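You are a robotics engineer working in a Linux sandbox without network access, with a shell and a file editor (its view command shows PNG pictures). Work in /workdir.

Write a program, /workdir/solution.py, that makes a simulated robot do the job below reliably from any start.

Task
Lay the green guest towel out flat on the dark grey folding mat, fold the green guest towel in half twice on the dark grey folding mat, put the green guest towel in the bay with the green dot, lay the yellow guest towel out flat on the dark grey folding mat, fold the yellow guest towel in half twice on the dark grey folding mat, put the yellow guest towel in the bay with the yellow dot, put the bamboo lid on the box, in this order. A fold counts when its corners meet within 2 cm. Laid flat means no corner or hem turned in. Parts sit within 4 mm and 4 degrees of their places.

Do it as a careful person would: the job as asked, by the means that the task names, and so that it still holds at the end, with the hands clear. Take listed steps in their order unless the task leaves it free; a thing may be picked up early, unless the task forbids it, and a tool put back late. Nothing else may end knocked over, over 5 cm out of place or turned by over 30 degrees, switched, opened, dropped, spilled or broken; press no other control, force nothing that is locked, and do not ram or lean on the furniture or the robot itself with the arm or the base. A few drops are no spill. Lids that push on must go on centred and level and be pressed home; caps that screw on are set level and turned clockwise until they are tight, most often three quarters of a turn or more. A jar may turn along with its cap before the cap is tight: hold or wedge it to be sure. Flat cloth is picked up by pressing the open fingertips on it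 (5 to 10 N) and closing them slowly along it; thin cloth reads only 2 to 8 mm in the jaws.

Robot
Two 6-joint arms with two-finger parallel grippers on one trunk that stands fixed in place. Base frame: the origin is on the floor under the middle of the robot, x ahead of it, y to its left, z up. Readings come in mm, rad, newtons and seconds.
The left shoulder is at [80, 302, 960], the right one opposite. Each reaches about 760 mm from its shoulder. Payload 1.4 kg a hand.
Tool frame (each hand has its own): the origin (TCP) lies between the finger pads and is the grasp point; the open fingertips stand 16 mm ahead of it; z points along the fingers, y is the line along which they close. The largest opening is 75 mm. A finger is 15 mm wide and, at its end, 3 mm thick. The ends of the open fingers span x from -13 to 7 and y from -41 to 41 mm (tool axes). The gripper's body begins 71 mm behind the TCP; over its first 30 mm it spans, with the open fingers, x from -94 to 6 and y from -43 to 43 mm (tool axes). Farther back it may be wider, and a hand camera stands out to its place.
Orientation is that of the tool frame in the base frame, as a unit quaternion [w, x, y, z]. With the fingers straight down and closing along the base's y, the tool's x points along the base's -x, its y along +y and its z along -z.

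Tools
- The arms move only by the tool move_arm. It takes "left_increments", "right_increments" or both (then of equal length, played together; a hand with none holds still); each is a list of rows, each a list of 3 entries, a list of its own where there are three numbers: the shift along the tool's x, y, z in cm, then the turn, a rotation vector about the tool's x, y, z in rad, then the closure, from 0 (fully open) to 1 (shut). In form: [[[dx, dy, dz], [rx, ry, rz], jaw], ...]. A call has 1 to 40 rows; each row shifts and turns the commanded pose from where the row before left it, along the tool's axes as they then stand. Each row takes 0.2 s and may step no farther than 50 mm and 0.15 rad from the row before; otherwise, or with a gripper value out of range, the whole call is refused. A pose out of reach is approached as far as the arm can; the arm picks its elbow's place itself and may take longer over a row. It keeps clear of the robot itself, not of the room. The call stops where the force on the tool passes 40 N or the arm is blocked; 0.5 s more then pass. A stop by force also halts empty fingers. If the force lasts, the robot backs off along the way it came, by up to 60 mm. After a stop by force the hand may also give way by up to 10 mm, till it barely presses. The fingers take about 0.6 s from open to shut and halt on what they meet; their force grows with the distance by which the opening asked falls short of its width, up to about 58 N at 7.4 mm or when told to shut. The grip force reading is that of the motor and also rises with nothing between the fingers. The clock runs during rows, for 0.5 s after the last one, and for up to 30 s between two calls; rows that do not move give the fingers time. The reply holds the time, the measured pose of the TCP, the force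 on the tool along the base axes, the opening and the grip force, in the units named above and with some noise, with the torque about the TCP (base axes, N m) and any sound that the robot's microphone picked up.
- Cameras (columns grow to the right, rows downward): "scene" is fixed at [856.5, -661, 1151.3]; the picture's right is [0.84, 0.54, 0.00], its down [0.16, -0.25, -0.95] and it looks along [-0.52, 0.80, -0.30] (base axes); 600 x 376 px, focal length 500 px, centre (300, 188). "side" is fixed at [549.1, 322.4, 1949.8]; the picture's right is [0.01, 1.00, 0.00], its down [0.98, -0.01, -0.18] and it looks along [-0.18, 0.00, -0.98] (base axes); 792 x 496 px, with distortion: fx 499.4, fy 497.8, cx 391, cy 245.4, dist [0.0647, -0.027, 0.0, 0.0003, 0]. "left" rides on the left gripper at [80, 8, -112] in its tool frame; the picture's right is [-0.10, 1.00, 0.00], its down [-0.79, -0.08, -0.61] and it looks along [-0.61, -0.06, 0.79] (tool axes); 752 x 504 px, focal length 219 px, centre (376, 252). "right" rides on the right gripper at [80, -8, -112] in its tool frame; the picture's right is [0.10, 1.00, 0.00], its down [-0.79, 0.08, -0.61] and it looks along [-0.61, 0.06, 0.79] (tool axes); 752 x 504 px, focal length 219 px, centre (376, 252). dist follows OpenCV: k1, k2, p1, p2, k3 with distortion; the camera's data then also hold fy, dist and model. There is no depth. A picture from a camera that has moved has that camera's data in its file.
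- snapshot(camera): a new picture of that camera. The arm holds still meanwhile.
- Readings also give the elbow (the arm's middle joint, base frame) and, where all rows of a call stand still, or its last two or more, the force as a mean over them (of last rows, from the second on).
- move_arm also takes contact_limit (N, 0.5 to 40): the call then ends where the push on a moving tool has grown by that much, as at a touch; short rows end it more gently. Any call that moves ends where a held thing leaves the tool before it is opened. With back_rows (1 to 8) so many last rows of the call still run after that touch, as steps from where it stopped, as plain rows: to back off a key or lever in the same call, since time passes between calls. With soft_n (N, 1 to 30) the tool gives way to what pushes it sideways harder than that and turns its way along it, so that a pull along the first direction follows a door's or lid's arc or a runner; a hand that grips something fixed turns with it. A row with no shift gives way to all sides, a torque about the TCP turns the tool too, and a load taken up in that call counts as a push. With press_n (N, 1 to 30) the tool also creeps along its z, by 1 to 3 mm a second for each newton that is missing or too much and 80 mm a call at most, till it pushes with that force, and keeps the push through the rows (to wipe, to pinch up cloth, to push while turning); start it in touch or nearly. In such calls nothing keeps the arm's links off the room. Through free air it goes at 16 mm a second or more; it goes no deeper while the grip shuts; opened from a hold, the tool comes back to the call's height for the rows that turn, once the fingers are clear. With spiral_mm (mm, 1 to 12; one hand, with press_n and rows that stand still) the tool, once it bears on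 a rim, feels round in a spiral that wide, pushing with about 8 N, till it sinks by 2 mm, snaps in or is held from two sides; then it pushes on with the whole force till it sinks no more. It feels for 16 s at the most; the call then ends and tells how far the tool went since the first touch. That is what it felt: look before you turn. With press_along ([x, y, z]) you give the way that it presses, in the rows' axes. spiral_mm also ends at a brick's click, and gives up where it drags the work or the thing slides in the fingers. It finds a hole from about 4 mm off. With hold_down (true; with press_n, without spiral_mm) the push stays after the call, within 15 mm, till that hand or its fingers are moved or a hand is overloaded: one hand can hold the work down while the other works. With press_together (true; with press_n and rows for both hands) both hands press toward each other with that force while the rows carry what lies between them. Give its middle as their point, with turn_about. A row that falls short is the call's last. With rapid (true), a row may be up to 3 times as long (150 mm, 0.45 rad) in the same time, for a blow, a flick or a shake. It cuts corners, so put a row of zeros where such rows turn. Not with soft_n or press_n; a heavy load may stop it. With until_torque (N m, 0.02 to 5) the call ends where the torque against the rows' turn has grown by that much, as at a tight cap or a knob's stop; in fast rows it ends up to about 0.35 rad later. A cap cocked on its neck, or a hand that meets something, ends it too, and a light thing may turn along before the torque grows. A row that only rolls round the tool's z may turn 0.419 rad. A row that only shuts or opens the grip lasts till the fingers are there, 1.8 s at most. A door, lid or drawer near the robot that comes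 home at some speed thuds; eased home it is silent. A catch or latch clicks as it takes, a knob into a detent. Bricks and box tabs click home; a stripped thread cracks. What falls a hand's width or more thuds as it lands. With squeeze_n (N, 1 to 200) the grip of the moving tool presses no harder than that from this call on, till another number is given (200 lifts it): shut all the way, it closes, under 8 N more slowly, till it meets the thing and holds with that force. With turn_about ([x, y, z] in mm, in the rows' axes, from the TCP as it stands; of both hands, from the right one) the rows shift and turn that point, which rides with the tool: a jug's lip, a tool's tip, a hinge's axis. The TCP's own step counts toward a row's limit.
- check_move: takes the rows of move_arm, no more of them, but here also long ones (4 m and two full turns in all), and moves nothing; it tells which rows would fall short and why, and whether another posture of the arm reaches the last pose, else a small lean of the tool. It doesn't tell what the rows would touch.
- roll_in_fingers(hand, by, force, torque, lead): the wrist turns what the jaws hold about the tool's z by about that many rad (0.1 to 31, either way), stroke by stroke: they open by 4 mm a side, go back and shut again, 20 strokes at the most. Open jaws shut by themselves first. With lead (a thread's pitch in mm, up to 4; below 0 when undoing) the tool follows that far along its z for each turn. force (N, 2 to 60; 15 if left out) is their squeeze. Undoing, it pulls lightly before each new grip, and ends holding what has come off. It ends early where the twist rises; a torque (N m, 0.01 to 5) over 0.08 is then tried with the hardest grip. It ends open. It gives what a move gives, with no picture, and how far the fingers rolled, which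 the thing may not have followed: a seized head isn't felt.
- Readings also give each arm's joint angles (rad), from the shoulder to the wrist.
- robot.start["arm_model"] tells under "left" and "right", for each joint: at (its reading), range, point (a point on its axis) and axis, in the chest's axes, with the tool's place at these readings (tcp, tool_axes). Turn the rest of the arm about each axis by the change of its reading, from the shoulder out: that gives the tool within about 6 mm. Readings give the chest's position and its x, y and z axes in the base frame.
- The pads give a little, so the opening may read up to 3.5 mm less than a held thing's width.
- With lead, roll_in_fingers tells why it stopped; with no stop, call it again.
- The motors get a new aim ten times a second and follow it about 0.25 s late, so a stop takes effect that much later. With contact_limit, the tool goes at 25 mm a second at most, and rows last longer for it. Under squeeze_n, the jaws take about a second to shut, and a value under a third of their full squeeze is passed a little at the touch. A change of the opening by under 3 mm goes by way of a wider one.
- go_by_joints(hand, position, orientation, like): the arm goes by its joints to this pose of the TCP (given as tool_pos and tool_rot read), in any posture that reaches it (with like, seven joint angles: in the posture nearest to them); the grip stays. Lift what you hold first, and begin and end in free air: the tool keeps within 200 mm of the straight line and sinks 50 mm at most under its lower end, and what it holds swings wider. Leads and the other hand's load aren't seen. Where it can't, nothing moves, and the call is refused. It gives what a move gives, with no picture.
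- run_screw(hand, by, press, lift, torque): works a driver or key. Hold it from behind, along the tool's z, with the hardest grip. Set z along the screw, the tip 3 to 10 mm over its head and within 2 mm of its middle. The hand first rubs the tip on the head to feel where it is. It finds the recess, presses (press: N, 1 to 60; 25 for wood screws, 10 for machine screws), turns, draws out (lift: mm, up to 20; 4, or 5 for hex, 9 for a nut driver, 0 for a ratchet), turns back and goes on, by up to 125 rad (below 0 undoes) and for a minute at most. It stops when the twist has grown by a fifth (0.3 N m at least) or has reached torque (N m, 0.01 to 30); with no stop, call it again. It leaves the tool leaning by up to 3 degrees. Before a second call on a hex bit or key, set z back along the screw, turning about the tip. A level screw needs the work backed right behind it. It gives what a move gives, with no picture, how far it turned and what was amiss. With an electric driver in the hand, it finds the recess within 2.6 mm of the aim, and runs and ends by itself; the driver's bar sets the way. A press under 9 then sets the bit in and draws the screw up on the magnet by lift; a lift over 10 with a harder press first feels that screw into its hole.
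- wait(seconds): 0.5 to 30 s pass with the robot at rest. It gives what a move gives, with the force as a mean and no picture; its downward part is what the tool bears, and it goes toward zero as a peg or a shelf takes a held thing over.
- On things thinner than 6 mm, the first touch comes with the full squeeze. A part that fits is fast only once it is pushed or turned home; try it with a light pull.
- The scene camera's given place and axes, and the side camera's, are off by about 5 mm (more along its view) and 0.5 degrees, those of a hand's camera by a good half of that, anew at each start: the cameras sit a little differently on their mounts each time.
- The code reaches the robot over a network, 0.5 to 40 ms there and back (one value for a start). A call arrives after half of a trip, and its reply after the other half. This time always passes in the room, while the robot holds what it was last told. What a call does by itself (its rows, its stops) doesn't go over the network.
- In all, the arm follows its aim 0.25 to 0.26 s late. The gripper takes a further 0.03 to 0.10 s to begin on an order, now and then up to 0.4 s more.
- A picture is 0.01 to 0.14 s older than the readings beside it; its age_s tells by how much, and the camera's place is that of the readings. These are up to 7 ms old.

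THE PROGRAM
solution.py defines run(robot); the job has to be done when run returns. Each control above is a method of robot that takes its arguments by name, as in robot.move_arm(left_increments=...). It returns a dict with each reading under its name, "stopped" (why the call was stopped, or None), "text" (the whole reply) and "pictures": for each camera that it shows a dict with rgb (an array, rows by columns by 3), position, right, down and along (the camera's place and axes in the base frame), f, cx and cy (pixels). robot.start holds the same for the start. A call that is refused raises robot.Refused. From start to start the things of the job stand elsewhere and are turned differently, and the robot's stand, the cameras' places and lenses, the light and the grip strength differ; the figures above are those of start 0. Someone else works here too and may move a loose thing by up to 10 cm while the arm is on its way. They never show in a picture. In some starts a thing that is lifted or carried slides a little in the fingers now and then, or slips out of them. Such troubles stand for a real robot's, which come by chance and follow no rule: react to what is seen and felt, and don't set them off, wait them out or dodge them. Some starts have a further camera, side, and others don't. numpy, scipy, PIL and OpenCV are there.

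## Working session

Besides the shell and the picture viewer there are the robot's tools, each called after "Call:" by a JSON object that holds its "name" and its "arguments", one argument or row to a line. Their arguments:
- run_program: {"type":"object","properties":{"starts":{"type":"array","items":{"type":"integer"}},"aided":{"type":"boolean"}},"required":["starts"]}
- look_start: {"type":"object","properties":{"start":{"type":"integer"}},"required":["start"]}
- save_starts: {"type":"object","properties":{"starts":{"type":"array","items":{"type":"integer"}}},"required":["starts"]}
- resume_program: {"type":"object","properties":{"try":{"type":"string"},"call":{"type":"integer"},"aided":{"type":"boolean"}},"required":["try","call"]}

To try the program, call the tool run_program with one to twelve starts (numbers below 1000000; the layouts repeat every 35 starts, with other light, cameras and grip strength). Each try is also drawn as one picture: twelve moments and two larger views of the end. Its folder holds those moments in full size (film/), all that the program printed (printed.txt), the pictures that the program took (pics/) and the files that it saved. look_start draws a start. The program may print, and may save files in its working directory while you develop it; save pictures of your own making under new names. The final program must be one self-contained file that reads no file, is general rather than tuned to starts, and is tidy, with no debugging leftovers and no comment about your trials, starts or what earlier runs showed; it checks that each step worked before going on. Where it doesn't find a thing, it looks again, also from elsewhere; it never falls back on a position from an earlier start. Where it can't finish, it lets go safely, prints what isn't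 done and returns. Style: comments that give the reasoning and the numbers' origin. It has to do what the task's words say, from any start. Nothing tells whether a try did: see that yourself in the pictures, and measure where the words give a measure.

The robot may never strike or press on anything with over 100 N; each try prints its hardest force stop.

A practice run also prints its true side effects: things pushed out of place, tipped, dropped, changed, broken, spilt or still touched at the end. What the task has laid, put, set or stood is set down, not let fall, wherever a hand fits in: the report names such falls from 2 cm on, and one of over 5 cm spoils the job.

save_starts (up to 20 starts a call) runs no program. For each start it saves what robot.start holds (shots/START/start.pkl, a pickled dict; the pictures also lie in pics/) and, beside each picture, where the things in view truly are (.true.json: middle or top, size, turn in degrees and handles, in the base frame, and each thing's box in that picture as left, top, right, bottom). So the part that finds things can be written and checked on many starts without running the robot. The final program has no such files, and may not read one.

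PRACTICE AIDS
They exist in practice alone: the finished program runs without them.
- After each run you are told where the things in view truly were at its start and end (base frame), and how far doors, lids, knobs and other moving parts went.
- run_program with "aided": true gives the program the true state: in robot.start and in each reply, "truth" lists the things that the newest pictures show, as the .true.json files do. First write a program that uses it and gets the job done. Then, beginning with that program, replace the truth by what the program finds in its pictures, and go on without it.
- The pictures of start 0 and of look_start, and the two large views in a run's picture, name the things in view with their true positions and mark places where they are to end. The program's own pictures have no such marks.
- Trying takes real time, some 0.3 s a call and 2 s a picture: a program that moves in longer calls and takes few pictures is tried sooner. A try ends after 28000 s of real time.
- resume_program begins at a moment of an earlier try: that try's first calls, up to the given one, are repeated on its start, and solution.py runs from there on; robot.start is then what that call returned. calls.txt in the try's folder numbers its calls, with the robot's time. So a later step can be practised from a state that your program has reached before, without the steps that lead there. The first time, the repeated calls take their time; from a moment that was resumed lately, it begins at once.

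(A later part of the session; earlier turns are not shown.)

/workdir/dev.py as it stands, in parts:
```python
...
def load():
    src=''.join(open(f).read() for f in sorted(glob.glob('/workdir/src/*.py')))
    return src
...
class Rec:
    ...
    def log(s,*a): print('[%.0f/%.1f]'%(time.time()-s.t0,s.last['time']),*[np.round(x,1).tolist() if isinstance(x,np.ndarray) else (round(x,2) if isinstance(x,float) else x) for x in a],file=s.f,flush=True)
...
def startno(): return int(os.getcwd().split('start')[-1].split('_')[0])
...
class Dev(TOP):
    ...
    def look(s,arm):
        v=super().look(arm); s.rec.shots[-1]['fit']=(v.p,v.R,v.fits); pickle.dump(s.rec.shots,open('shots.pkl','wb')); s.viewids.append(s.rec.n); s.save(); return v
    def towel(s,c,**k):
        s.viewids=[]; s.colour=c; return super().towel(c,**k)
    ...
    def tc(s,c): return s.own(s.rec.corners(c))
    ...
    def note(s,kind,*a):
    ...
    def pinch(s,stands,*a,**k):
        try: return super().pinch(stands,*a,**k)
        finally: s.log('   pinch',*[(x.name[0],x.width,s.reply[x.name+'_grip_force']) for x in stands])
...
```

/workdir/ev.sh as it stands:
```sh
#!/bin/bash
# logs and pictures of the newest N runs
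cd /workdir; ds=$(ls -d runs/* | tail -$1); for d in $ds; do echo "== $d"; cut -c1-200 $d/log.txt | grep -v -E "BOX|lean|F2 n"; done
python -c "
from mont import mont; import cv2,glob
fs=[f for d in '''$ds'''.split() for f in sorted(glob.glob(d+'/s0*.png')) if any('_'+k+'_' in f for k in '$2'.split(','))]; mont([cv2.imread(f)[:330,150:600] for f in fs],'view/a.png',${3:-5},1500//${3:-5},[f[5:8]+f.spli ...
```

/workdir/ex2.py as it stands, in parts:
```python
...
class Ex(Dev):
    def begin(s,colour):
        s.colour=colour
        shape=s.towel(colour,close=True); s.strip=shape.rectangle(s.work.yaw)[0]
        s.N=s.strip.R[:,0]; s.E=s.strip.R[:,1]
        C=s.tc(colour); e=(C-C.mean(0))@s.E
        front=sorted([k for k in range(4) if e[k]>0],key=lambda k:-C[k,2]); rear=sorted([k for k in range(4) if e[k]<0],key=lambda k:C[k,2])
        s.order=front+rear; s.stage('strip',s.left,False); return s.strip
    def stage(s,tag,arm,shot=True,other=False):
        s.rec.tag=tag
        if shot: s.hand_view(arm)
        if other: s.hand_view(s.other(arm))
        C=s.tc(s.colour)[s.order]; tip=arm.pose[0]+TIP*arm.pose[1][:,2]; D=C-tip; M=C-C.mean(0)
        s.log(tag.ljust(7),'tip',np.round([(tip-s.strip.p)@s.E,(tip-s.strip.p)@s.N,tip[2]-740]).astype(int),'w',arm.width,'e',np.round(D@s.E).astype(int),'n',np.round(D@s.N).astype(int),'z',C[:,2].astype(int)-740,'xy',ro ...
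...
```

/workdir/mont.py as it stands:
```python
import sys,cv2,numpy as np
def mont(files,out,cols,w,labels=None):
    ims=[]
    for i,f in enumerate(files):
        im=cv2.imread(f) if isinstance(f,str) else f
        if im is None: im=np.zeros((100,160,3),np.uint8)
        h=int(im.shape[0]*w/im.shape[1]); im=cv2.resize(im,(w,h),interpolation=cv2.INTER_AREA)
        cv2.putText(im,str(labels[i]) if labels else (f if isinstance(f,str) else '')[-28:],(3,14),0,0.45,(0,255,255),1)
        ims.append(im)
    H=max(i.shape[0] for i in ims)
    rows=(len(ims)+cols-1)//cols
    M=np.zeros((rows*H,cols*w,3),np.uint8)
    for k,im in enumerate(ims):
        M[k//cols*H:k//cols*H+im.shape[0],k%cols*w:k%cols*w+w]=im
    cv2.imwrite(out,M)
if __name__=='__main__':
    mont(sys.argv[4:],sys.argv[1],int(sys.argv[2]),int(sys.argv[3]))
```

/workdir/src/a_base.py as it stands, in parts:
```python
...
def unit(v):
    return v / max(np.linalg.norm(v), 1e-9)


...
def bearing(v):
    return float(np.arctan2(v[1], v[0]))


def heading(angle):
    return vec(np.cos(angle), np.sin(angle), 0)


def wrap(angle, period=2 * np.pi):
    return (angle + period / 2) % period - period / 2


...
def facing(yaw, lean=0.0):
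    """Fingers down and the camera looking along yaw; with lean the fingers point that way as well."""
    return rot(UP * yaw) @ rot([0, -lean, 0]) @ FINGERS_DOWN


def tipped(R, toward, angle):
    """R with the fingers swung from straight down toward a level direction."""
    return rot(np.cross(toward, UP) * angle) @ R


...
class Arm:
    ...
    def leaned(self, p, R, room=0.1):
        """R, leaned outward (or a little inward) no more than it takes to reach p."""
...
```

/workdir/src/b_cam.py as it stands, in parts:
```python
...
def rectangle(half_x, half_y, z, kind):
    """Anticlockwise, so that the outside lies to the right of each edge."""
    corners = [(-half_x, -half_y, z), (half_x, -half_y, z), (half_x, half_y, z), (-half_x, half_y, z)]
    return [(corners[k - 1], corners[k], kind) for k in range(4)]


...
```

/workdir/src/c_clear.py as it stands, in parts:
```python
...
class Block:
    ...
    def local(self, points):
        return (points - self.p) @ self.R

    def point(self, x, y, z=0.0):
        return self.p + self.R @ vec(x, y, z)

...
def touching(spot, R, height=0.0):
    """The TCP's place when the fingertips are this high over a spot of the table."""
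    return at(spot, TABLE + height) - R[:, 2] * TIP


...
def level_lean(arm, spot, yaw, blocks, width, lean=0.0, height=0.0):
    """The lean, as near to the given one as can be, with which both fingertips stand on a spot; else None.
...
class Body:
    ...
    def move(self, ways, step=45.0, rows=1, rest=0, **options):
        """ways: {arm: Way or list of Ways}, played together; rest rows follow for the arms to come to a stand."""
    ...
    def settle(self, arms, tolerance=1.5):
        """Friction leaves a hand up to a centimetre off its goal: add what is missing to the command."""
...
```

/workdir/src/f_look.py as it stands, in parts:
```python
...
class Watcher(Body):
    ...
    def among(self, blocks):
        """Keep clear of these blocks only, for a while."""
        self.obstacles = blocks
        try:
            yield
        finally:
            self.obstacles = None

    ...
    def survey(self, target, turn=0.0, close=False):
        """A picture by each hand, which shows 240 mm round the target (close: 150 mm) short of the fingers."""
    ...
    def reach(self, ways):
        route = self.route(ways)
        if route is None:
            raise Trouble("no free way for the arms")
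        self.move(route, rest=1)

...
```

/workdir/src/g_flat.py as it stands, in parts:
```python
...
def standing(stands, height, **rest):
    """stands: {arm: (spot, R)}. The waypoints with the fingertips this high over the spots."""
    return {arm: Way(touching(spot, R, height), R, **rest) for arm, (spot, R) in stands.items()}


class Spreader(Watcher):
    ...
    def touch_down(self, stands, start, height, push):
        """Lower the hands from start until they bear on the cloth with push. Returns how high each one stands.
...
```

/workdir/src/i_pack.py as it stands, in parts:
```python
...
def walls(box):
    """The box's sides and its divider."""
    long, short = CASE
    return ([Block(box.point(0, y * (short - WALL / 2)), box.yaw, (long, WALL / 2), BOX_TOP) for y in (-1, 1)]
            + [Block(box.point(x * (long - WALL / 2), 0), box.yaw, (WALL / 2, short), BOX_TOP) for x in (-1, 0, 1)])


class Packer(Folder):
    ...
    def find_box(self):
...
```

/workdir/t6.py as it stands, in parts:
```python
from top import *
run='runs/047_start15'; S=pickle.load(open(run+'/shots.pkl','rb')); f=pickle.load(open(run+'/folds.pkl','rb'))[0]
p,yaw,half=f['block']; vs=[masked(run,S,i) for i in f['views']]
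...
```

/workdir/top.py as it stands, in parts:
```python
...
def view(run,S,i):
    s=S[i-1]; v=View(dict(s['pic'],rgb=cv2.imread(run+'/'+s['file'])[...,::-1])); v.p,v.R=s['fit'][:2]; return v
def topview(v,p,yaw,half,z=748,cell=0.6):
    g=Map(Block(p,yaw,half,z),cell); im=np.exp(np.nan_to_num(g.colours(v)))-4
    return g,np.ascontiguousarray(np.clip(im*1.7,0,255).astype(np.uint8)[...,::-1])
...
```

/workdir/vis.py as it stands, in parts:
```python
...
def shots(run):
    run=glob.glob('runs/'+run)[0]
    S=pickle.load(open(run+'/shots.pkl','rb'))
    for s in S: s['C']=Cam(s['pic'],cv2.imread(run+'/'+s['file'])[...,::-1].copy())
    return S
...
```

```bash
cd /workdir; for d in runs/031* runs/040*; do grep -E -B1 "pinched: |F1 n" $d/log.txt | grep -E "pinch|F1 n" | cut -d' ' -f2- | sed "s/^ */${d:14} /" | cut -c1-150; done
```

```text
1 pinch ('l', 6.3, 6.3) ('r', 7.5, 10.1)
1 pinched: corners along closing line [-99, -102, 103, 102] miss [0, 1] [-2, -3]
1 F1 n [-2, -5, 3, 4] e [129, -127, -129, 127] z [10, 4, 9, 16] xy 257 3d 257 0.51 764
1 pinch ('l', 9.0, 51.0)
1 pinched: corners along closing line [102, -91, -85, 102] miss [-3, -1]
11 pinch ('l', 7.4, 11.6) ('r', 8.1, 7.2)
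11 pinched: corners along closing line [-104, -102, 105, 102] miss [-2, 2] [0, -1]
11 F1 n [-4, -4, 3, 4] e [130, -129, -129, 129] z [4, 4, 8, 8] xy 259 3d 259 0.49 764
11 pinch ('l', 8.1, 56.9)
11 pinched: corners along closing line [104, -103, -103, 102] miss [-2, 4]
11 pinch ('l', 4.3, 57.0) ('r', 4.3, 57.0)
11 pinched: corners along closing line [-113, 99, 94, -97] miss [0, 2] [-1, -2]
11 F1 n [1, -3, -3, 5] e [-132, -125, 131, 126] z [3, 11, 12, 3] xy 262 3d 262 0.5 758
11 pinch ('l', 7.7, 54.8)
11 pinched: corners along closing line [-115, -108, 90, 87] miss [-1, 1]
14 pinch ('l', 4.1, 59.4) ('r', 4.1, 60.1)
14 pinched: corners along closing line [-100, -99, 101, 100] miss [1, 2] [-2, -3]
14 F1 n [2, -1, 0, -1] e [-128, 131, 127, -130] z [3, 5, 15, 8] xy 261 3d 261 0.5 755
14 pinch ('l', 7.7, 56.8)
14 pinched: corners along closing line [-105, 113, 105, -107] miss [-5, -2]
14 pinch ('l', 4.3, 60.0) ('r', 4.3, 49.5)
14 pinched: corners along closing line [-102, 101, 91, -101] miss [-3, 3] [-4, -2]
14 F1 n [-1, -3, -2, 5] e [-131, -127, 130, 127] z [4, 13, 7, 3] xy 261 3d 261 0.51 759
14 pinch ('l', 8.3, 38.7)
14 pinched: corners along closing line [-106, -102, 106, 102] miss [-3, 0]
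15 pinch ('l', 7.5, 5.9) ('r', 7.5, 8.7)
15 pinched: corners along closing line [-103, -104, 101, 102] miss [-4, 0] [-3, -4]
15 F1 n [1, -4, 1, 3] e [129, -129, -128, 129] z [7, 5, 11, 13] xy 257 3d 257 0.5 765
15 pinch ('l', 8.2, 41.2)
15 pinched: corners along closing line [98, -102, -96, 97] miss [-1, 2]
15 pinch ('l', 7.5, 7.0) ('r', 4.4, 58.4)
15 pinched: corners along closing line [-104, 102, 94, -100] miss [-3, 0] [-1, -1]
15 F1 n [-5, 2, 2, 2] e [130, 127, -130, -127] z [4, 8, 9, 3] xy 260 3d 260 0.5 764
15 pinch ('l', 8.5, 44.2)
15 pinched: corners along closing line [103, 95, -97, -94] miss [-3, 0]
19 pinch ('l', 5.2, 56.9) ('r', 5.6, 57.1)
19 pinched: corners along closing line [104, 102, -104, -101] miss [-4, 1] [-2, -2]
19 F1 n [-7, 13, 8, -15] e [-129, 127, 130, -128] z [6, 7, 3, 3] xy 260 3d 260 0.49 771
19 pinch ('l', 8.0, 53.8)
19 pinched: corners along closing line [-102, 80, 85, -103] miss [-2, 1]
19 pinch ('l', 4.4, 34.5) ('r', 4.0, 57.3)
19 pinched: corners along closing line [101, -111, -99, 102] miss [-2, 1] [-1, -1]
19 F1 n [-9, 5, 0, 3] e [-131, -125, 131, 125] z [9, 3, 5, 10] xy 262 3d 262 0.51 762
19 pinch ('l', 9.2, 56.9)
19 pinched: corners along closing line [-106, -100, 101, 92] miss [-3, 3]
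2 pinch ('l', 4.0, 55.7) ('r', 7.8, 8.3)
2 pinched: corners along closing line [-116, -104, 101, 102] miss [0, -2] [-2, 0]
2 F1 n [-4, -4, 2, 6] e [130, -127, -131, 127] z [7, 6, 13, 11] xy 261 3d 261 0.5 765
2 pinch ('l', 8.7, 35.4)
2 pinched: corners along closing line [105, -103, -107, 102] miss [-2, 0]
20 pinch ('l', 5.0, 25.9) ('r', 7.3, 37.5)
20 pinched: corners along closing line [-109, 102, 100, -113] miss [0, 1] [-1, -2]
20 F1 n [5, -3, -9, 6] e [-133, -124, 131, 126] z [4, 11, 18, 3] xy 264 3d 264 0.52 759
20 pinch ('l', 8.1, 54.8)
20 pinched: corners along closing line [-103, -94, 103, 102] miss [-3, 0]
20 pinch ('l', 6.7, 6.0) ('r', 4.2, 56.3)
20 pinched: corners along closing line [-107, -100, 102, 101] miss [-4, 3] [-3, -2]
20 F1 n [4, 1, 0, -5] e [-128, 129, 128, -130] z [3, 4, 10, 8] xy 259 3d 259 0.5 755
20 pinch ('l', 8.4, 40.4)
20 pinched: corners along closing line [-105, 105, 96, -107] miss [-4, 4]
24 pinch ('l', 5.9, 37.0) ('r', 7.6, 8.6)
24 pinched: corners along closing line [-101, -101, 91, 105] miss [-3, 2] [-4, -1]
24 F1 n [-2, -2, -6, 9] e [131, -126, -132, 126] z [4, 3, 8, 8] xy 263 3d 263 0.49 766
24 pinch ('l', 8.4, 53.3)
24 pinched: corners along closing line [101, -81, -87, 94] miss [-1, -3]
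24 pinch ('l', 7.0, 7.5) ('r', 4.6, 39.4)
24 pinched: corners along closing line [102, -97, -100, 103] miss [-1, 2] [-2, -1]
24 F1 n [0, 0, 0, -1] e [-129, -127, 129, 128] z [10, 4, 3, 9] xy 258 3d 258 0.5 757
24 pinch ('l', 8.6, 55.4)
24 pinched: corners along closing line [-102, -101, 92, 88] miss [0, 0]
3 pinch ('l', 5.0, 53.7) ('r', 5.8, 35.5)
3 pinched: corners along closing line [-104, -105, 97, 101] miss [-1, 1] [-3, -1]
3 F1 n [1, -2, -3, 4] e [128, -127, -129, 127] z [7, 6, 19, 13] xy 257 3d 257 0.5 765
3 pinch ('l', 7.6, 32.5)
3 pinched: corners along closing line [93, -103, -100, 92] miss [-3, 3]
5 pinch ('l', 4.2, 52.8) ('r', 6.6, 6.2)
5 pinched: corners along closing line [-105, 100, 104, -101] miss [0, 1] [-2, -2]
5 F1 n [2, -1, 0, -1] e [-130, -128, 128, 129] z [4, 12, 9, 3] xy 259 3d 259 0.51 757
5 pinch ('l', 8.1, 52.1)
5 pinched: corners along closing line [-107, -105, 102, 102] miss [-2, 2]
7 pinch ('l', 4.6, 35.3) ('r', 8.0, 6.0)
7 pinched: corners along closing line [-100, -99, 105, 100] miss [-3, 1] [-2, -1]
7 F1 n [1, -4, 1, 2] e [128, -130, -128, 131] z [7, 3, 9, 14] xy 261 3d 261 0.5 764
7 pinch ('l', 8.6, 34.5)
7 pinched: corners along closing line [98, -105, -95, 100] miss [-3, -1]
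7 pinch ('l', 6.9, 32.2) ('r', 4.2, 50.8)
7 pinched: corners along closing line [102, 101, -108, -108] miss [-2, 2] [0, -1]
7 F1 n [-2, -4, 3, 4] e [129, -128, -130, 129] z [10, 9, 3, 5] xy 260 3d 260 0.51 754
7 pinch ('l', 9.0, 50.5)
7 pinched: corners along closing line [103, -98, -101, 101] miss [-2, 1]
9 pinch ('l', 4.4, 47.0) ('r', 4.2, 56.7)
9 pinched: corners along closing line [101, -98, -105, 96] miss [2, 0] [0, 1]
9 F1 n [0, 1, 0, -1] e [128, 129, -129, -128] z [9, 3, 10, 16] xy 257 3d 257 0.49 768
9 pinch ('l', 8.1, 53.9)
9 pinched: corners along closing line [83, 89, -101, -101] miss [-1, 0]
12 pinch ('l', 4.2, 59.3) ('r', 4.5, 38.8)
12 pinched: corners along closing line [103, -98, -100, 101] miss [-1, 1] [-1, -3]
12 F1 n [0, 2, -4, 2] e [130, 126, -129, -127] z [8, 3, 3, 7] xy 259 3d 259 0.5 763
12 pinch ('l', 4.2, 59.1) ('r', 4.2, 50.6)
12 pinched: corners along closing line [-102, -98, 102, 101] miss [-1, 2] [0, -1]
12 F1 n [-3, -1, 3, 1] e [-128, 130, 128, -129] z [3, 4, 9, 9] xy 259 3d 259 0.5 764
16 pinch ('l', 5.8, 46.9) ('r', 5.6, 45.4)
16 pinched: corners along closing line [-100, -103, 102, 104] miss [-1, 1] [-2, 0]
16 F1 n [-15, 6, 17, -8] e [126, -126, -127, 128] z [7, 5, 12, 13] xy 256 3d 256 0.5 765
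16 pinch ('l', 5.8, 46.2) ('r', 6.1, 39.8)
16 pinched: corners along closing line [-104, -99, 105, 101] miss [-1, 2] [0, -2]
16 F1 n [-13, 7, 14, -8] e [130, -129, -129, 128] z [5, 3, 11, 9] xy 260 3d 260 0.5 767
16 pinch ('l', 4.3, 59.6) ('r', 4.6, 39.9)
16 pinched: corners along closing line [-108, -102, 95, 90] miss [-4, 2] [1, 0]
16 F1 n [6, 6, 6, -17] e [-126, 129, 124, -127] z [21, 6, 15, 33] xy 256 3d 258 0.5 773
16 pinch ('l', 6.6, 37.8) ('r', 6.6, 36.0)
16 pinched: corners along closing line [98, -108, -97, 105] miss [-2, 2] [-6, 0]
16 F1 n [-15, -20, 11, 24] e [-125, -118, 130, 114] z [42, 19, 5, 9] xy 256 3d 259 0.48 799
```

```bash
cd /workdir; cat > tv.py <<'EOF'
"""tv.py run:call,... : both close views of a fold"""
import sys
from top import *
ims=[];lab=[]
for it in sys.argv[1].split(','):
    r,c=it.split(':'); run=glob.glob('runs/'+r)[0]; S=pickle.load(open(run+'/shots.pkl','rb'))
    f=[f for f in pickle.load(open(run+'/folds.pkl','rb')) if f['call']==int(c)][0]
    for i in f['views'][:2]:
        p,yaw,half=f['block']; v=view(run,S,i); g,im=topview(v,p,yaw,(100,100 if f['k']>1 else 160))
        ims.append(im); lab.append(it)
cols=int(sys.argv[2]); mont(ims,'view/a.png',cols,1500//cols,lab)
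EOF
python tv.py 031_start19:116,031_start24:122,040_start16:83,040_start16:216,031_start1:68,031_start20:213 4
```

```text
(no output)
```

View /workdir/view/a.png

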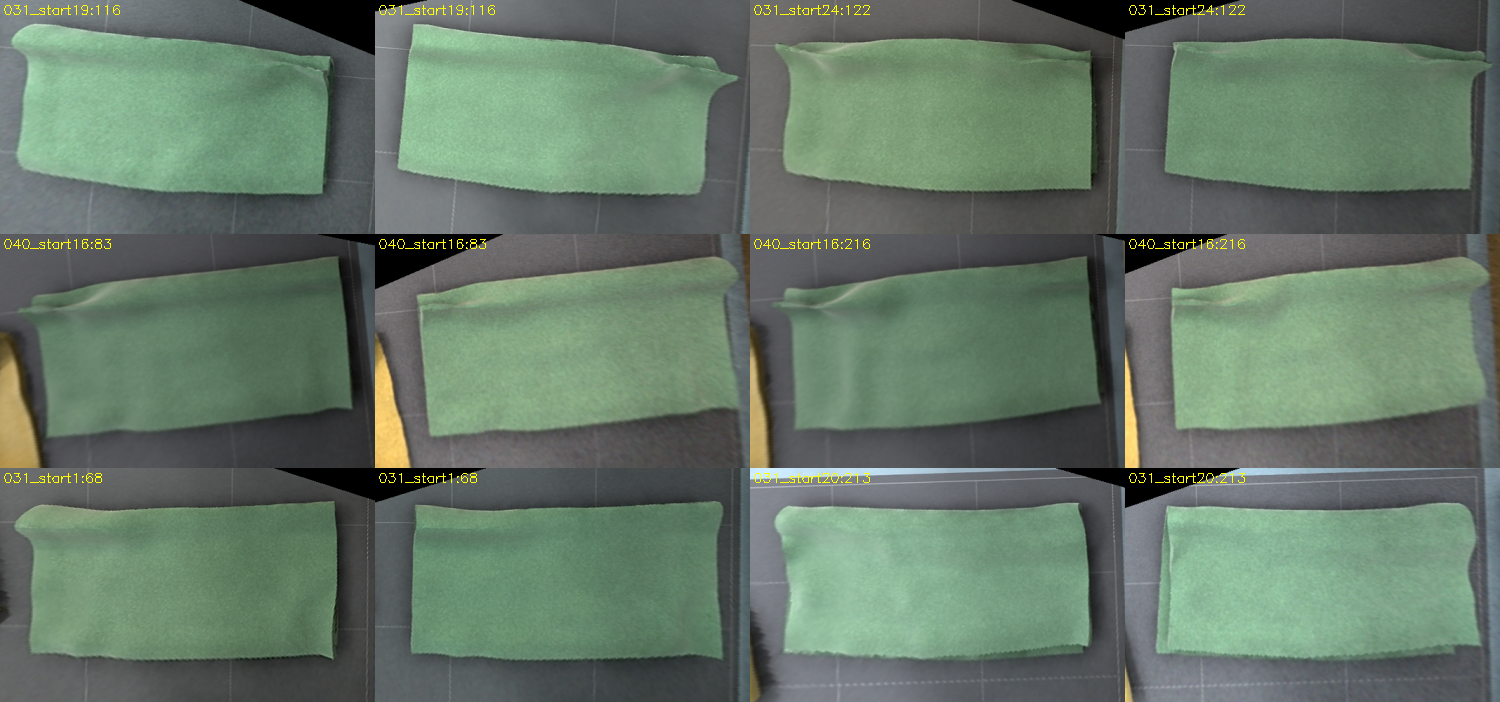

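```bash
cd /workdir; cat > ex4.py <<'EOF'
"""fold 2 with a tilting pinch, diagonal stow, inspection views"""
from ex2 import *
class Ex4(Ex):
    def peek(s,arm,point,face,tag,rise=0):
        s.rec.tag=tag
        try:
            c=at(point,TABLE+195+rise); R=facing(face,0); p=c-R@Arm.CAMERA; R=arm.leaned(p,R); p=c-R@Arm.CAMERA
            s.reach({arm:Way(p,arm.leaned(p,R),OPEN,0)}); s.look(arm)
            s.peeks=getattr(s,'peeks',[])+[dict(tag=tag,view=s.rec.n,C=s.tc(s.colour)[s.order],N=s.N,E=s.E,colour=s.colour)]; pickle.dump(s.peeks,open('peeks.pkl','wb'))
        except Trouble as t: s.log(tag,t)
    def endover(s,arm,way,depth=34,flap=38,width=56,tilts=((0,.2),),roll=0.55,short=-1,push=8,aside=3,path=TURN_PATH):
        strip=s.strip; s.obstacles=[]
        s.log('variant depth',depth,'flap',flap,'width',width,'tilts',tilts,'roll',roll)
        edge=strip.point(strip.half[0]-depth,0)-strip.half[1]*way
        spot=edge+(flap-width/2)*way
        R0=facing(strip.yaw,level_lean(arm,spot,strip.yaw,[],width)); R=tipped(R0,way,0.2); stands={arm:(spot,R)}
        s.reach(standing(stands,73,width=width)); s.look(arm)
        s.move(standing(stands,19),step=30); s.settle(stands,1.0)
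        level=s.touch_down(stands,19,3,push)[arm]; touched=arm.tip
        s.move({arm:[Way(touching(spot,T,level-0.3*(k+1)),T,w) for k,(w,t) in enumerate(tilts) for T in [tipped(R0,way,t)]]},rows=max(2,6//len(tilts)),rest=2)
        s.move({arm:Way(arm.goal[0]+12*UP,push=0)},rows=2)
        s.stage('pinched',arm)
        f=(touched-edge)@way+width/2
        start=arm.tip; end=start+(2*strip.half[1]-2*f+arm.width/2-short)*way+aside*s.N
        def pose(p,h,r,w):
            T=tipped(R0,-way,r*roll); return Way(touching(p,T,h),T,w,0)
        s.move({arm:[pose(start+(end-start)*t,h,r,0) for t,h,r in path]},step=20); s.settle([arm],2.5); s.stage('laid',arm)
        A=[pose(end+b*way,h,r,w) for b,h,r,w in ((0,30,1,40),(32,44,.7,40),(70,64,.4,40),(73,105,0,40))]
        s.move({arm:A[0]},rest=1); s.move({arm:A[1:]},step=11)
    def fold2(s,colour,arm,sign,**k):
        strip=s.begin(colour)
        if sign<0:
            s.E=-s.E; o=s.order; s.order=[o[3],o[2],o[1],o[0]]
        s.endover(arm,s.E,**k)
        s.places[colour]=strip.p+50*s.E
        shape=s.towel(colour,close=True); s.stage('end',arm,False); s.stack,ex=shape.rectangle(strip.yaw); s.note('folded',colour,2,shape,s.stack,ex)
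        s.obstacles=None
        c=s.stack.p+s.stack.half[0]*s.N+s.stack.half[1]*s.E; a=s.left if sign>0 else s.right
        s.peek(a,c-20*s.N,bearing(s.N),'p0'); s.peek(a,c+45*s.E+35*s.N,bearing(-s.E+0.3*s.N),'p1')
    def stow3(s,colour,arm,width=62,depth=55,push=9,low=20,spread=6):
        stack=s.stack; way=stack.R[:,1]*np.sign(stack.R[:,1]@s.E); N=stack.R[:,0]; s.find_box(); bay=s.bay(colour)
        D=unit(N+way); corner=stack.p+stack.half[0]*N+stack.half[1]*way; spot=corner-depth*D; out=spot-stack.p
        opts=[]
        for yaw in (bearing(D),bearing(-D)):
          lean=level_lean(arm,spot,yaw,s.blocks,width,0,10)
          if lean is None: continue
          for k in range(4):
            turn=wrap(s.box.yaw+k*np.pi/2-stack.yaw); T=rot(UP*turn)
            l=level_lean(arm,bay+T@out,yaw+turn,walls(s.box),width,lean,18)
            if l is not None: opts.append((abs(lean)+2*abs(l-lean)+0.2*abs(turn),yaw,lean,turn,l))
        _,yaw,lean,turn,l=min(opts); T=rot(UP*turn); take=facing(yaw,lean); put=facing(yaw+turn,l); s.log('variant stow3',width,depth,'faces',int(heading(yaw)@D*1.1),'lean',lean,l,'turn',turn)
        s.pinch({arm:(spot,take)},width,height=10,push=push); s.stage('pinched',arm)
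        shut=bay+T@out; far=bay-T@(25*D)
        s.move({arm:[Way(touching(stack.p,take,80)),Way(touching(stack.p-15*D,take,190))]},step=30,rest=1); s.stage('hang',arm)
        s.move({arm:Way(touching(far,put,190),put)},step=30,rest=1); s.look(arm)
        s.N,s.E=T@N,T@way
        with s.among(walls(s.box)):
            s.settle([arm],2.0)
            s.move({arm:[Way(touching(far+(shut-far)*t,put,h)) for t,h in((0,130),(0.35,105),(0.7,72),(1,38),(1,low+2))]},step=15); s.stage('laid',arm)
            s.move({arm:Way(touching(shut,put,low-4),push=spread)},rows=2,rest=1)
            s.move({arm:Way(touching(shut,put,low-4.3),width=width)},rows=6,rest=1); s.stage('open',arm)
            s.move({arm:[Way(arm.goal[0]-30*put[:,2],push=0),Way(touching(bay,put,135))]},step=25)
        s.rec.tag='in'; s.survey(bay,close=True); s.stage('in',arm,False)
        s.peek(arm,bay+T@(62*N+62*way),bearing(s.work.R[:,0]),'p2',20)
EOF
cat > solution.py <<'EOF'
import sys; sys.path.insert(0,'/workdir')
from ex4 import *
def run(robot):
    st=startno()
    s=Ex4(robot,{1:('031_start1',68),2:('031_start2',78),3:('031_start3',80),15:('031_start15',66),12:('040_start12',139)}[st])
    s.fold2('green',s.left,1,tilts=((36,.3),(20,.55),(0,.8)))
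    s.stow3('green',s.left)
EOF
```

```text
(no output)
```

Call:
{"name": "resume_program", "arguments": {
  "try": "031_start2",
  "call": 78,
  "aided": true
}}

```text
start 2: the program ran to its end; ended at 202 s after 60 calls; force stops 0; side effects: none; picture: runs/051_start2/film.png
truly, at the start (base frame, mm): green guest towel middle [463.0, 152.0, 756.0], its own corners [[463.0, 207.0, 743.0], [392.0, 158.0, 743.0], [470.0, 22.0, 747.0], [580.0, 229.0, 777.0]], 44% lying open; dark grey folding mat top [415.0, 5.0, 740.0], turned -90.0 degrees; bay with the green dot top [335.0, 365.0, 746.0], turned -90.0 degrees; yellow guest towel middle [385.0, -138.0, 754.0], its own corners [[426.0, -129.0, 743.0], [338.0, -201.0, 743.0], [366.0, -108.0, 772.0], [508.0, -44.0, 743.0]], 49% lying open; bay with the yellow dot top [505.0, 365.0, 746.0], turned -90.0 degrees; bamboo lid middle [404.0, -323.0, 758.0], turned -85.0 degrees; bamboo towel box middle [420.0, 365.0, 767.0], turned -90.0 degrees
truly, at the end (base frame, mm): green guest towel middle [341.0, 362.0, 763.0], its own corners [[378.0, 416.0, 750.0], [298.0, 431.0, 772.0], [277.0, 434.0, 767.0], [282.0, 432.0, 756.0]], 23% lying open; dark grey folding mat top [415.0, 5.0, 740.0], turned -90.0 degrees; bay with the green dot top [335.0, 365.0, 746.0], turned -90.0 degrees; yellow guest towel middle [377.0, -187.0, 760.0], its own corners [[442.0, -122.0, 752.0], [434.0, -220.0, 742.0], [426.0, -108.0, 756.0], [267.0, -135.0, 743.0]], 33% lying open; bay with the yellow dot top [505.0, 365.0, 746.0], turned -90.0 degrees; bamboo lid middle [404.0, -323.0, 758.0], turned -85.0 degrees; bamboo towel box middle [420.0, 365.0, 767.0], turned -90.0 degrees; red t-shirt middle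 [430.0, 628.0, 770.0], its own corners (two of the hem, then the upper outer ends) [[383.0, 793.0, 750.0], [447.0, 708.0, 810.0], [558.0, 671.0, 751.0], [331.0, 721.0, 782.0]], the middle of its top edge [493.0, 478.0, 752.0], 19% lying open
```

Call:
{"name": "resume_program", "arguments": {
  "try": "031_start3",
  "call": 80,
  "aided": true
}}

```text
start 3: the program crashed; ended at 138 s after 14 calls; force stops 0; side effects: towel green is still touched; picture: runs/052_start3/film.png
truly, at the start (base frame, mm): green guest towel middle [510.0, 51.0, 758.0], its own corners [[507.0, 103.0, 743.0], [435.0, 56.0, 743.0], [516.0, -71.0, 748.0], [623.0, 131.0, 774.0]], 42% lying open; dark grey folding mat top [465.0, -95.0, 740.0], turned -90.0 degrees; bay with the green dot top [385.0, 265.0, 746.0], turned -90.0 degrees; yellow guest towel middle [393.0, -231.0, 753.0], its own corners [[449.0, -231.0, 743.0], [353.0, -294.0, 743.0], [272.0, -146.0, 743.0], [517.0, -138.0, 743.0]], 56% lying open; bay with the yellow dot top [555.0, 265.0, 746.0], turned -90.0 degrees; bamboo lid middle [474.0, -419.0, 758.0], turned -95.0 degrees; bamboo towel box middle [470.0, 265.0, 767.0], turned -90.0 degrees
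truly, at the end (base frame, mm): green guest towel middle [418.0, 0.0, 747.0], its own corners [[472.0, 130.0, 747.0], [475.0, -125.0, 746.0], [473.0, -127.0, 760.0], [475.0, 129.0, 753.0]], 50% lying open; dark grey folding mat top [465.0, -95.0, 740.0], turned -90.0 degrees; yellow guest towel middle [491.0, -268.0, 757.0], its own corners [[576.0, -334.0, 748.0], [470.0, -257.0, 742.0], [322.0, -285.0, 751.0], [457.0, -237.0, 743.0]], 31% lying open; bay with the yellow dot top [555.0, 265.0, 746.0], turned -90.0 degrees; bamboo lid middle [474.0, -419.0, 758.0], turned -95.0 degrees; bamboo towel box middle [470.0, 265.0, 767.0], turned -90.0 degrees; blue t-shirt middle [777.0, -328.0, 780.0], its own corners (two of the hem, then the upper outer ends) [[788.0, -325.0, 789.0], [744.0, -466.0, 781.0], [789.0, -357.0, 840.0], [635.0, -231.0, 743.0]], the middle of its top edge [681.0, -316.0, 768.0], 15% lying open
Traceback (most recent call last):
  File "solution.py", line 6, in run
    s.fold2('green',s.left,1,tilts=((36,.3),(20,.55),(0,.8)))
    ~~~~~~~^^^^^^^^^^^^^^^^^^^^^^^^^^^^^^^^^^^^^^^^^^^^^^^^^^
  File "/workdir/ex4.py", line 34, in fold2
    s.endover(arm,s.E,**k)
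    ~~~~~~~~~^^^^^^^^^^^^^
  File "/workdir/ex4.py", line 20, in endover
    s.move({arm:[Way(touching(spot,T,level-0.3*(k+1)),T,w) for k,(w,t) in enumerate(tilts) for T in [tipped(R0,way,t)]]},rows=max(2,6//len(tilts)),rest=2)
    ~~~~~~^^^^^^^^^^^^^^^^^^^^^^^^^^^^^^^^^^^^^^^^^^^^^^^^^^^^^^^^^^^^^^^^^^^^^^^^^^^^^^^^^^^^^^^^^^^^^^^^^^^^^^^^^^^^^^^^^^^^^^^^^^^^^^^^^^^^^^^^^^^^^^^^
  File "src", line 620, in move
    paths = self.plan(ways, step, rows)
  File "src", line 599, in plan
    raise Trouble(f"the {arm.name} hand would hit something")
dev.Trouble: the left hand would hit something
```

```bash
cd /workdir; ./ev.sh 2 pinched,laid,p0,p1,p2,in 5
```

```text
== runs/051_start2
[4/119.4] strip   tip [113, 10, 144] w 74.7 e [13, 16, -241, -245] n [47, 37, 37, 43] z [11, 7, 6, 13] xy 261
[4/119.4] variant depth 34 flap 38 width 56 tilts ((36, 0.3), (20, 0.55), (0, 0.8)) roll 0.55
[25/132.2] pinched tip [-120, 33, 15] w 6.2 e [215, 220, -9, -11] n [35, 25, 18, 20] z [11, 7, 16, 28] xy 231
[40/136.2] laid    tip [58, 37, 30] w 5.9 e [37, 42, -13, -2] n [31, 21, 14, 25] z [11, 7, 36, 40] xy 56
[54/143.3] end     tip [166, -4, 139] w 74.7 e [-70, -65, -86, -65] n [72, 62, 67, 69] z [11, 7, 24, 19] xy 22
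[54/143.3] FOLD2 #103 green size [139.1, 130.7] excess 3.08 area 0.294 yaw 0
[115/168.7]    pinch ('l', 10.2, 51.0)
[117/168.7] pinched tip [64, 38, 19] w 10.2 e [28, 40, 7, 30] n [32, 16, 27, 32] z [26, 13, 34, 37] xy 35
[128/170.8] hang    tip [28, 0, 186] w 10.2 e [27, -15, 7, 30] n [33, 46, 27, 33] z [193, 6, 200, 203] xy 47
[171/178.6] laid    tip [148, 325, 24] w 9.6 e [32, -67, 11, 33] n [29, 19, 24, 27] z [29, 9, 39, 40] xy 100
[215/192.3] open    tip [150, 324, 19] w 62.0 e [23, -70, 6, 26] n [40, 20, 38, 43] z [15, 10, 27, 26] xy 99
[228/197.7] in      tip [129, 410, 143] w 74.1 e [47, -49, 31, 52] n [-50, -66, -51, -48] z [16, 10, 32, 27] xy 103
== runs/052_start3
[4/128.7] strip   tip [113, 15, 143] w 74.9 e [13, 14, -241, -243] n [42, 39, 36, 35] z [13, 7, 6, 19] xy 257
[4/128.7] variant depth 34 flap 38 width 56 tilts ((36, 0.3), (20, 0.55), (0, 0.8)) roll 0.55
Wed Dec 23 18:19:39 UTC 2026
```

```bash
cd /workdir; cat > ex5.py <<'EOF'
"""stow trials on the mat, from a state after fold 2"""
from ex4 import *
class Ex5(Ex4):
    def start(s,colour,sign=1):
        s.colour=colour; s.obstacles=[]
        s.shape=s.towel(colour,close=True); C=s.tc(colour); s.order=list(np.argsort(C[:,2])); o=s.order; s.order=[o[1],o[0],o[3],o[2]]
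        s.strip=s.stack=s.shape.rectangle(s.work.yaw)[0]; s.N=s.strip.R[:,0]; s.E=sign*s.strip.R[:,1]; s.stage('stack',s.left,False)
    def edge(s,arm,flap=50,width=66,b=40,tilt=0.2,push=9,low=20,opening=45,back=0,drag=20,side='E'):
        st=s.stack; N=st.R[:,0]; E=st.R[:,1]*np.sign(st.R[:,1]@s.E); s.N,s.E=N,E
        s.log('variant edge',side,'flap',flap,'width',width,'b',b,'tilt',tilt,'push',push,'low',low,'opening',opening)
        if side=='E': out,al,ho,ha=E,N,st.half[1],st.half[0]
        elif side=='-E': out,al,ho,ha=-E,N,st.half[1],st.half[0]
        elif side=='N': out,al,ho,ha=N,E,st.half[0],st.half[1]
        edge=st.p+ho*out+(ha-b)*al; spot=edge-(flap-width/2)*out
        yaw=bearing(N) if side!='N' else bearing(-E)
        R0=facing(yaw,level_lean(arm,spot,yaw,[],width,0,8)); R=tipped(R0,-out,tilt)
        s.pinch({arm:(spot,R)},width,height=8,push=push); s.stage('pinched',arm)
        grip=edge-(flap-7)*out-back*out
        s.move({arm:[Way(touching(grip-25*out,R0,70),R0),Way(touching(grip-(60+drag)*out,R0,135))]},step=30,rest=1); s.stage('hang',arm)
        s.move({arm:[Way(touching(grip-d*out,R0,h)) for d,h in((55+drag,100),(40+drag/2,80),(22,55),(0,low+8),(0,low))]},step=15); s.settle([arm],3); s.stage('laid',arm)
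        s.move({arm:Way(touching(grip+(opening-arm.width)/2*out,R0,low),width=opening)},rows=4,rest=1); s.stage('open',arm)
        s.move({arm:Way(arm.goal[0]+70*UP+10*out)},step=15)
        s.places[s.colour]=st.p
        sh=s.towel(s.colour,close=True); s.stage('end',arm,False); s.stack=sh.rectangle(st.yaw)[0]; s.log('size',s.stack.half*2,'moved',st.local(s.stack.p)[:2])
EOF
cat > solution.py <<'EOF'
import sys; sys.path.insert(0,'/workdir')
from ex5 import *
def run(robot):
    st=startno()
    s=Ex5(robot,{2:('051_start2',103),3:('050_start3',110),15:('047_start15',96)}[st])
    s.start('green')
    s.edge(s.left)
    s.edge(s.left)
EOF
sed -n 100,106p runs/051_start2/calls.txt | cut -c1-120
```

```text
100 140.6 s check_move
101 143.3 s move_arm
102 143.4 s snapshot
103 143.5 s snapshot
104 143.8 s check_move
105 146.6 s move_arm
106 146.6 s snapshot
```

Call:
{"name": "resume_program", "arguments": {
  "try": "051_start2",
  "call": 103,
  "aided": true
}}

```text
start 2: the program ran to its end; ended at 192 s after 48 calls; force stops 0; side effects: none; picture: runs/053_start2/film.png
truly, at the start (base frame, mm): green guest towel middle [463.0, 152.0, 756.0], its own corners [[463.0, 207.0, 743.0], [392.0, 158.0, 743.0], [470.0, 22.0, 747.0], [580.0, 229.0, 777.0]], 44% lying open; dark grey folding mat top [415.0, 5.0, 740.0], turned -90.0 degrees; bay with the green dot top [335.0, 365.0, 746.0], turned -90.0 degrees; yellow guest towel middle [385.0, -138.0, 754.0], its own corners [[426.0, -129.0, 743.0], [338.0, -201.0, 743.0], [366.0, -108.0, 772.0], [508.0, -44.0, 743.0]], 49% lying open; bay with the yellow dot top [505.0, 365.0, 746.0], turned -90.0 degrees; bamboo lid middle [404.0, -323.0, 758.0], turned -85.0 degrees; bamboo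 towel box middle [420.0, 365.0, 767.0], turned -90.0 degrees
truly, at the end (base frame, mm): green guest towel middle [509.0, 90.0, 754.0], its own corners [[532.0, 171.0, 752.0], [522.0, 151.0, 772.0], [519.0, 164.0, 772.0], [532.0, 175.0, 759.0]], 27% lying open; dark grey folding mat top [415.0, 5.0, 740.0], turned -90.0 degrees; bay with the green dot top [335.0, 365.0, 746.0], turned -90.0 degrees; yellow guest towel middle [377.0, -187.0, 760.0], its own corners [[442.0, -122.0, 752.0], [434.0, -220.0, 742.0], [426.0, -108.0, 756.0], [267.0, -135.0, 743.0]], 33% lying open; bay with the yellow dot top [505.0, 365.0, 746.0], turned -90.0 degrees; bamboo lid middle [404.0, -323.0, 758.0], turned -85.0 degrees; bamboo towel box middle [420.0, 365.0, 767.0], turned -90.0 degrees; blue t-shirt middle [727.0, -228.0, 780.0], its own corners (two of the hem, then the upper outer ends) [[738.0, -225.0, 789.0], [694.0, -366.0, 781.0], [739.0, -257.0, 840.0], [586.0, -131.0, 743.0]], the middle of its top edge [631.0, -216.0, 768.0], 15% lying open
```

```bash
cd /workdir; ./ev.sh 1 pinched,hang,laid,open 4
```

```text
== runs/053_start2
[4/144.5] stack   tip [127, -13, 145] w 74.7 e [-68, -63, -84, -63] n [71, 61, 66, 68] z [11, 7, 24, 19] xy 22
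[4/144.5] variant edge E flap 50 width 66 b 40 tilt 0.2 push 9 low 20 opening 45
[37/155.2]    pinch ('l', 8.4, 52.8)
[38/155.2] pinched tip [44, 25, 17] w 8.4 e [7, 6, 3, 9] n [29, 20, 21, 24] z [32, 24, 39, 47] xy 9
[50/157.2] hang    tip [-59, 32, 142] w 8.1 e [8, 8, 3, 8] n [24, 17, 16, 17] z [161, 151, 166, 175] xy 9
[80/161.1] laid    tip [19, 32, 21] w 8.1 e [6, 5, 0, 5] n [27, 20, 18, 20] z [41, 32, 46, 56] xy 10
[88/162.7] open    tip [38, 31, 16] w 45.3 e [22, 21, 7, 21] n [36, 28, 21, 23] z [21, 15, 30, 33] xy 22
[97/167.1] end     tip [119, -8, 136] w 75.0 e [-55, -55, -68, -53] n [77, 68, 61, 62] z [14, 8, 23, 21] xy 21
[97/167.1] size [138.4, 130.6] moved [20.9, -3.8]
[97/167.1] variant edge E flap 50 width 66 b 40 tilt 0.2 push 9 low 20 opening 45
[122/177.8]    pinch ('l', 8.1, 54.5)
[123/177.8] pinched tip [35, 44, 18] w 8.1 e [7, 7, 3, 7] n [29, 23, 11, 17] z [36, 23, 35, 41] xy 18
[131/179.8] hang    tip [-69, 52, 137] w 7.8 e [7, 9, 5, 8] n [24, 21, 8, 11] z [159, 146, 154, 162] xy 17
[147/183.7] laid    tip [10, 54, 22] w 7.8 e [4, 6, 1, 5] n [25, 21, 8, 12] z [47, 33, 42, 50] xy 17
[154/185.3] open    tip [26, 53, 18] w 45.0 e [21, 19, -1, 13] n [23, 21, 6, 10] z [22, 14, 29, 31] xy 28
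[166/191.7] end     tip [89, -22, 291] w 74.7 e [-39, -43, -61, -47] n [98, 97, 84, 83] z [19, 12, 32, 32] xy 26
[166/191.7] size [127.4, 128.5] moved [20.7, -17.2]
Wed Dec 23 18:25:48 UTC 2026
```

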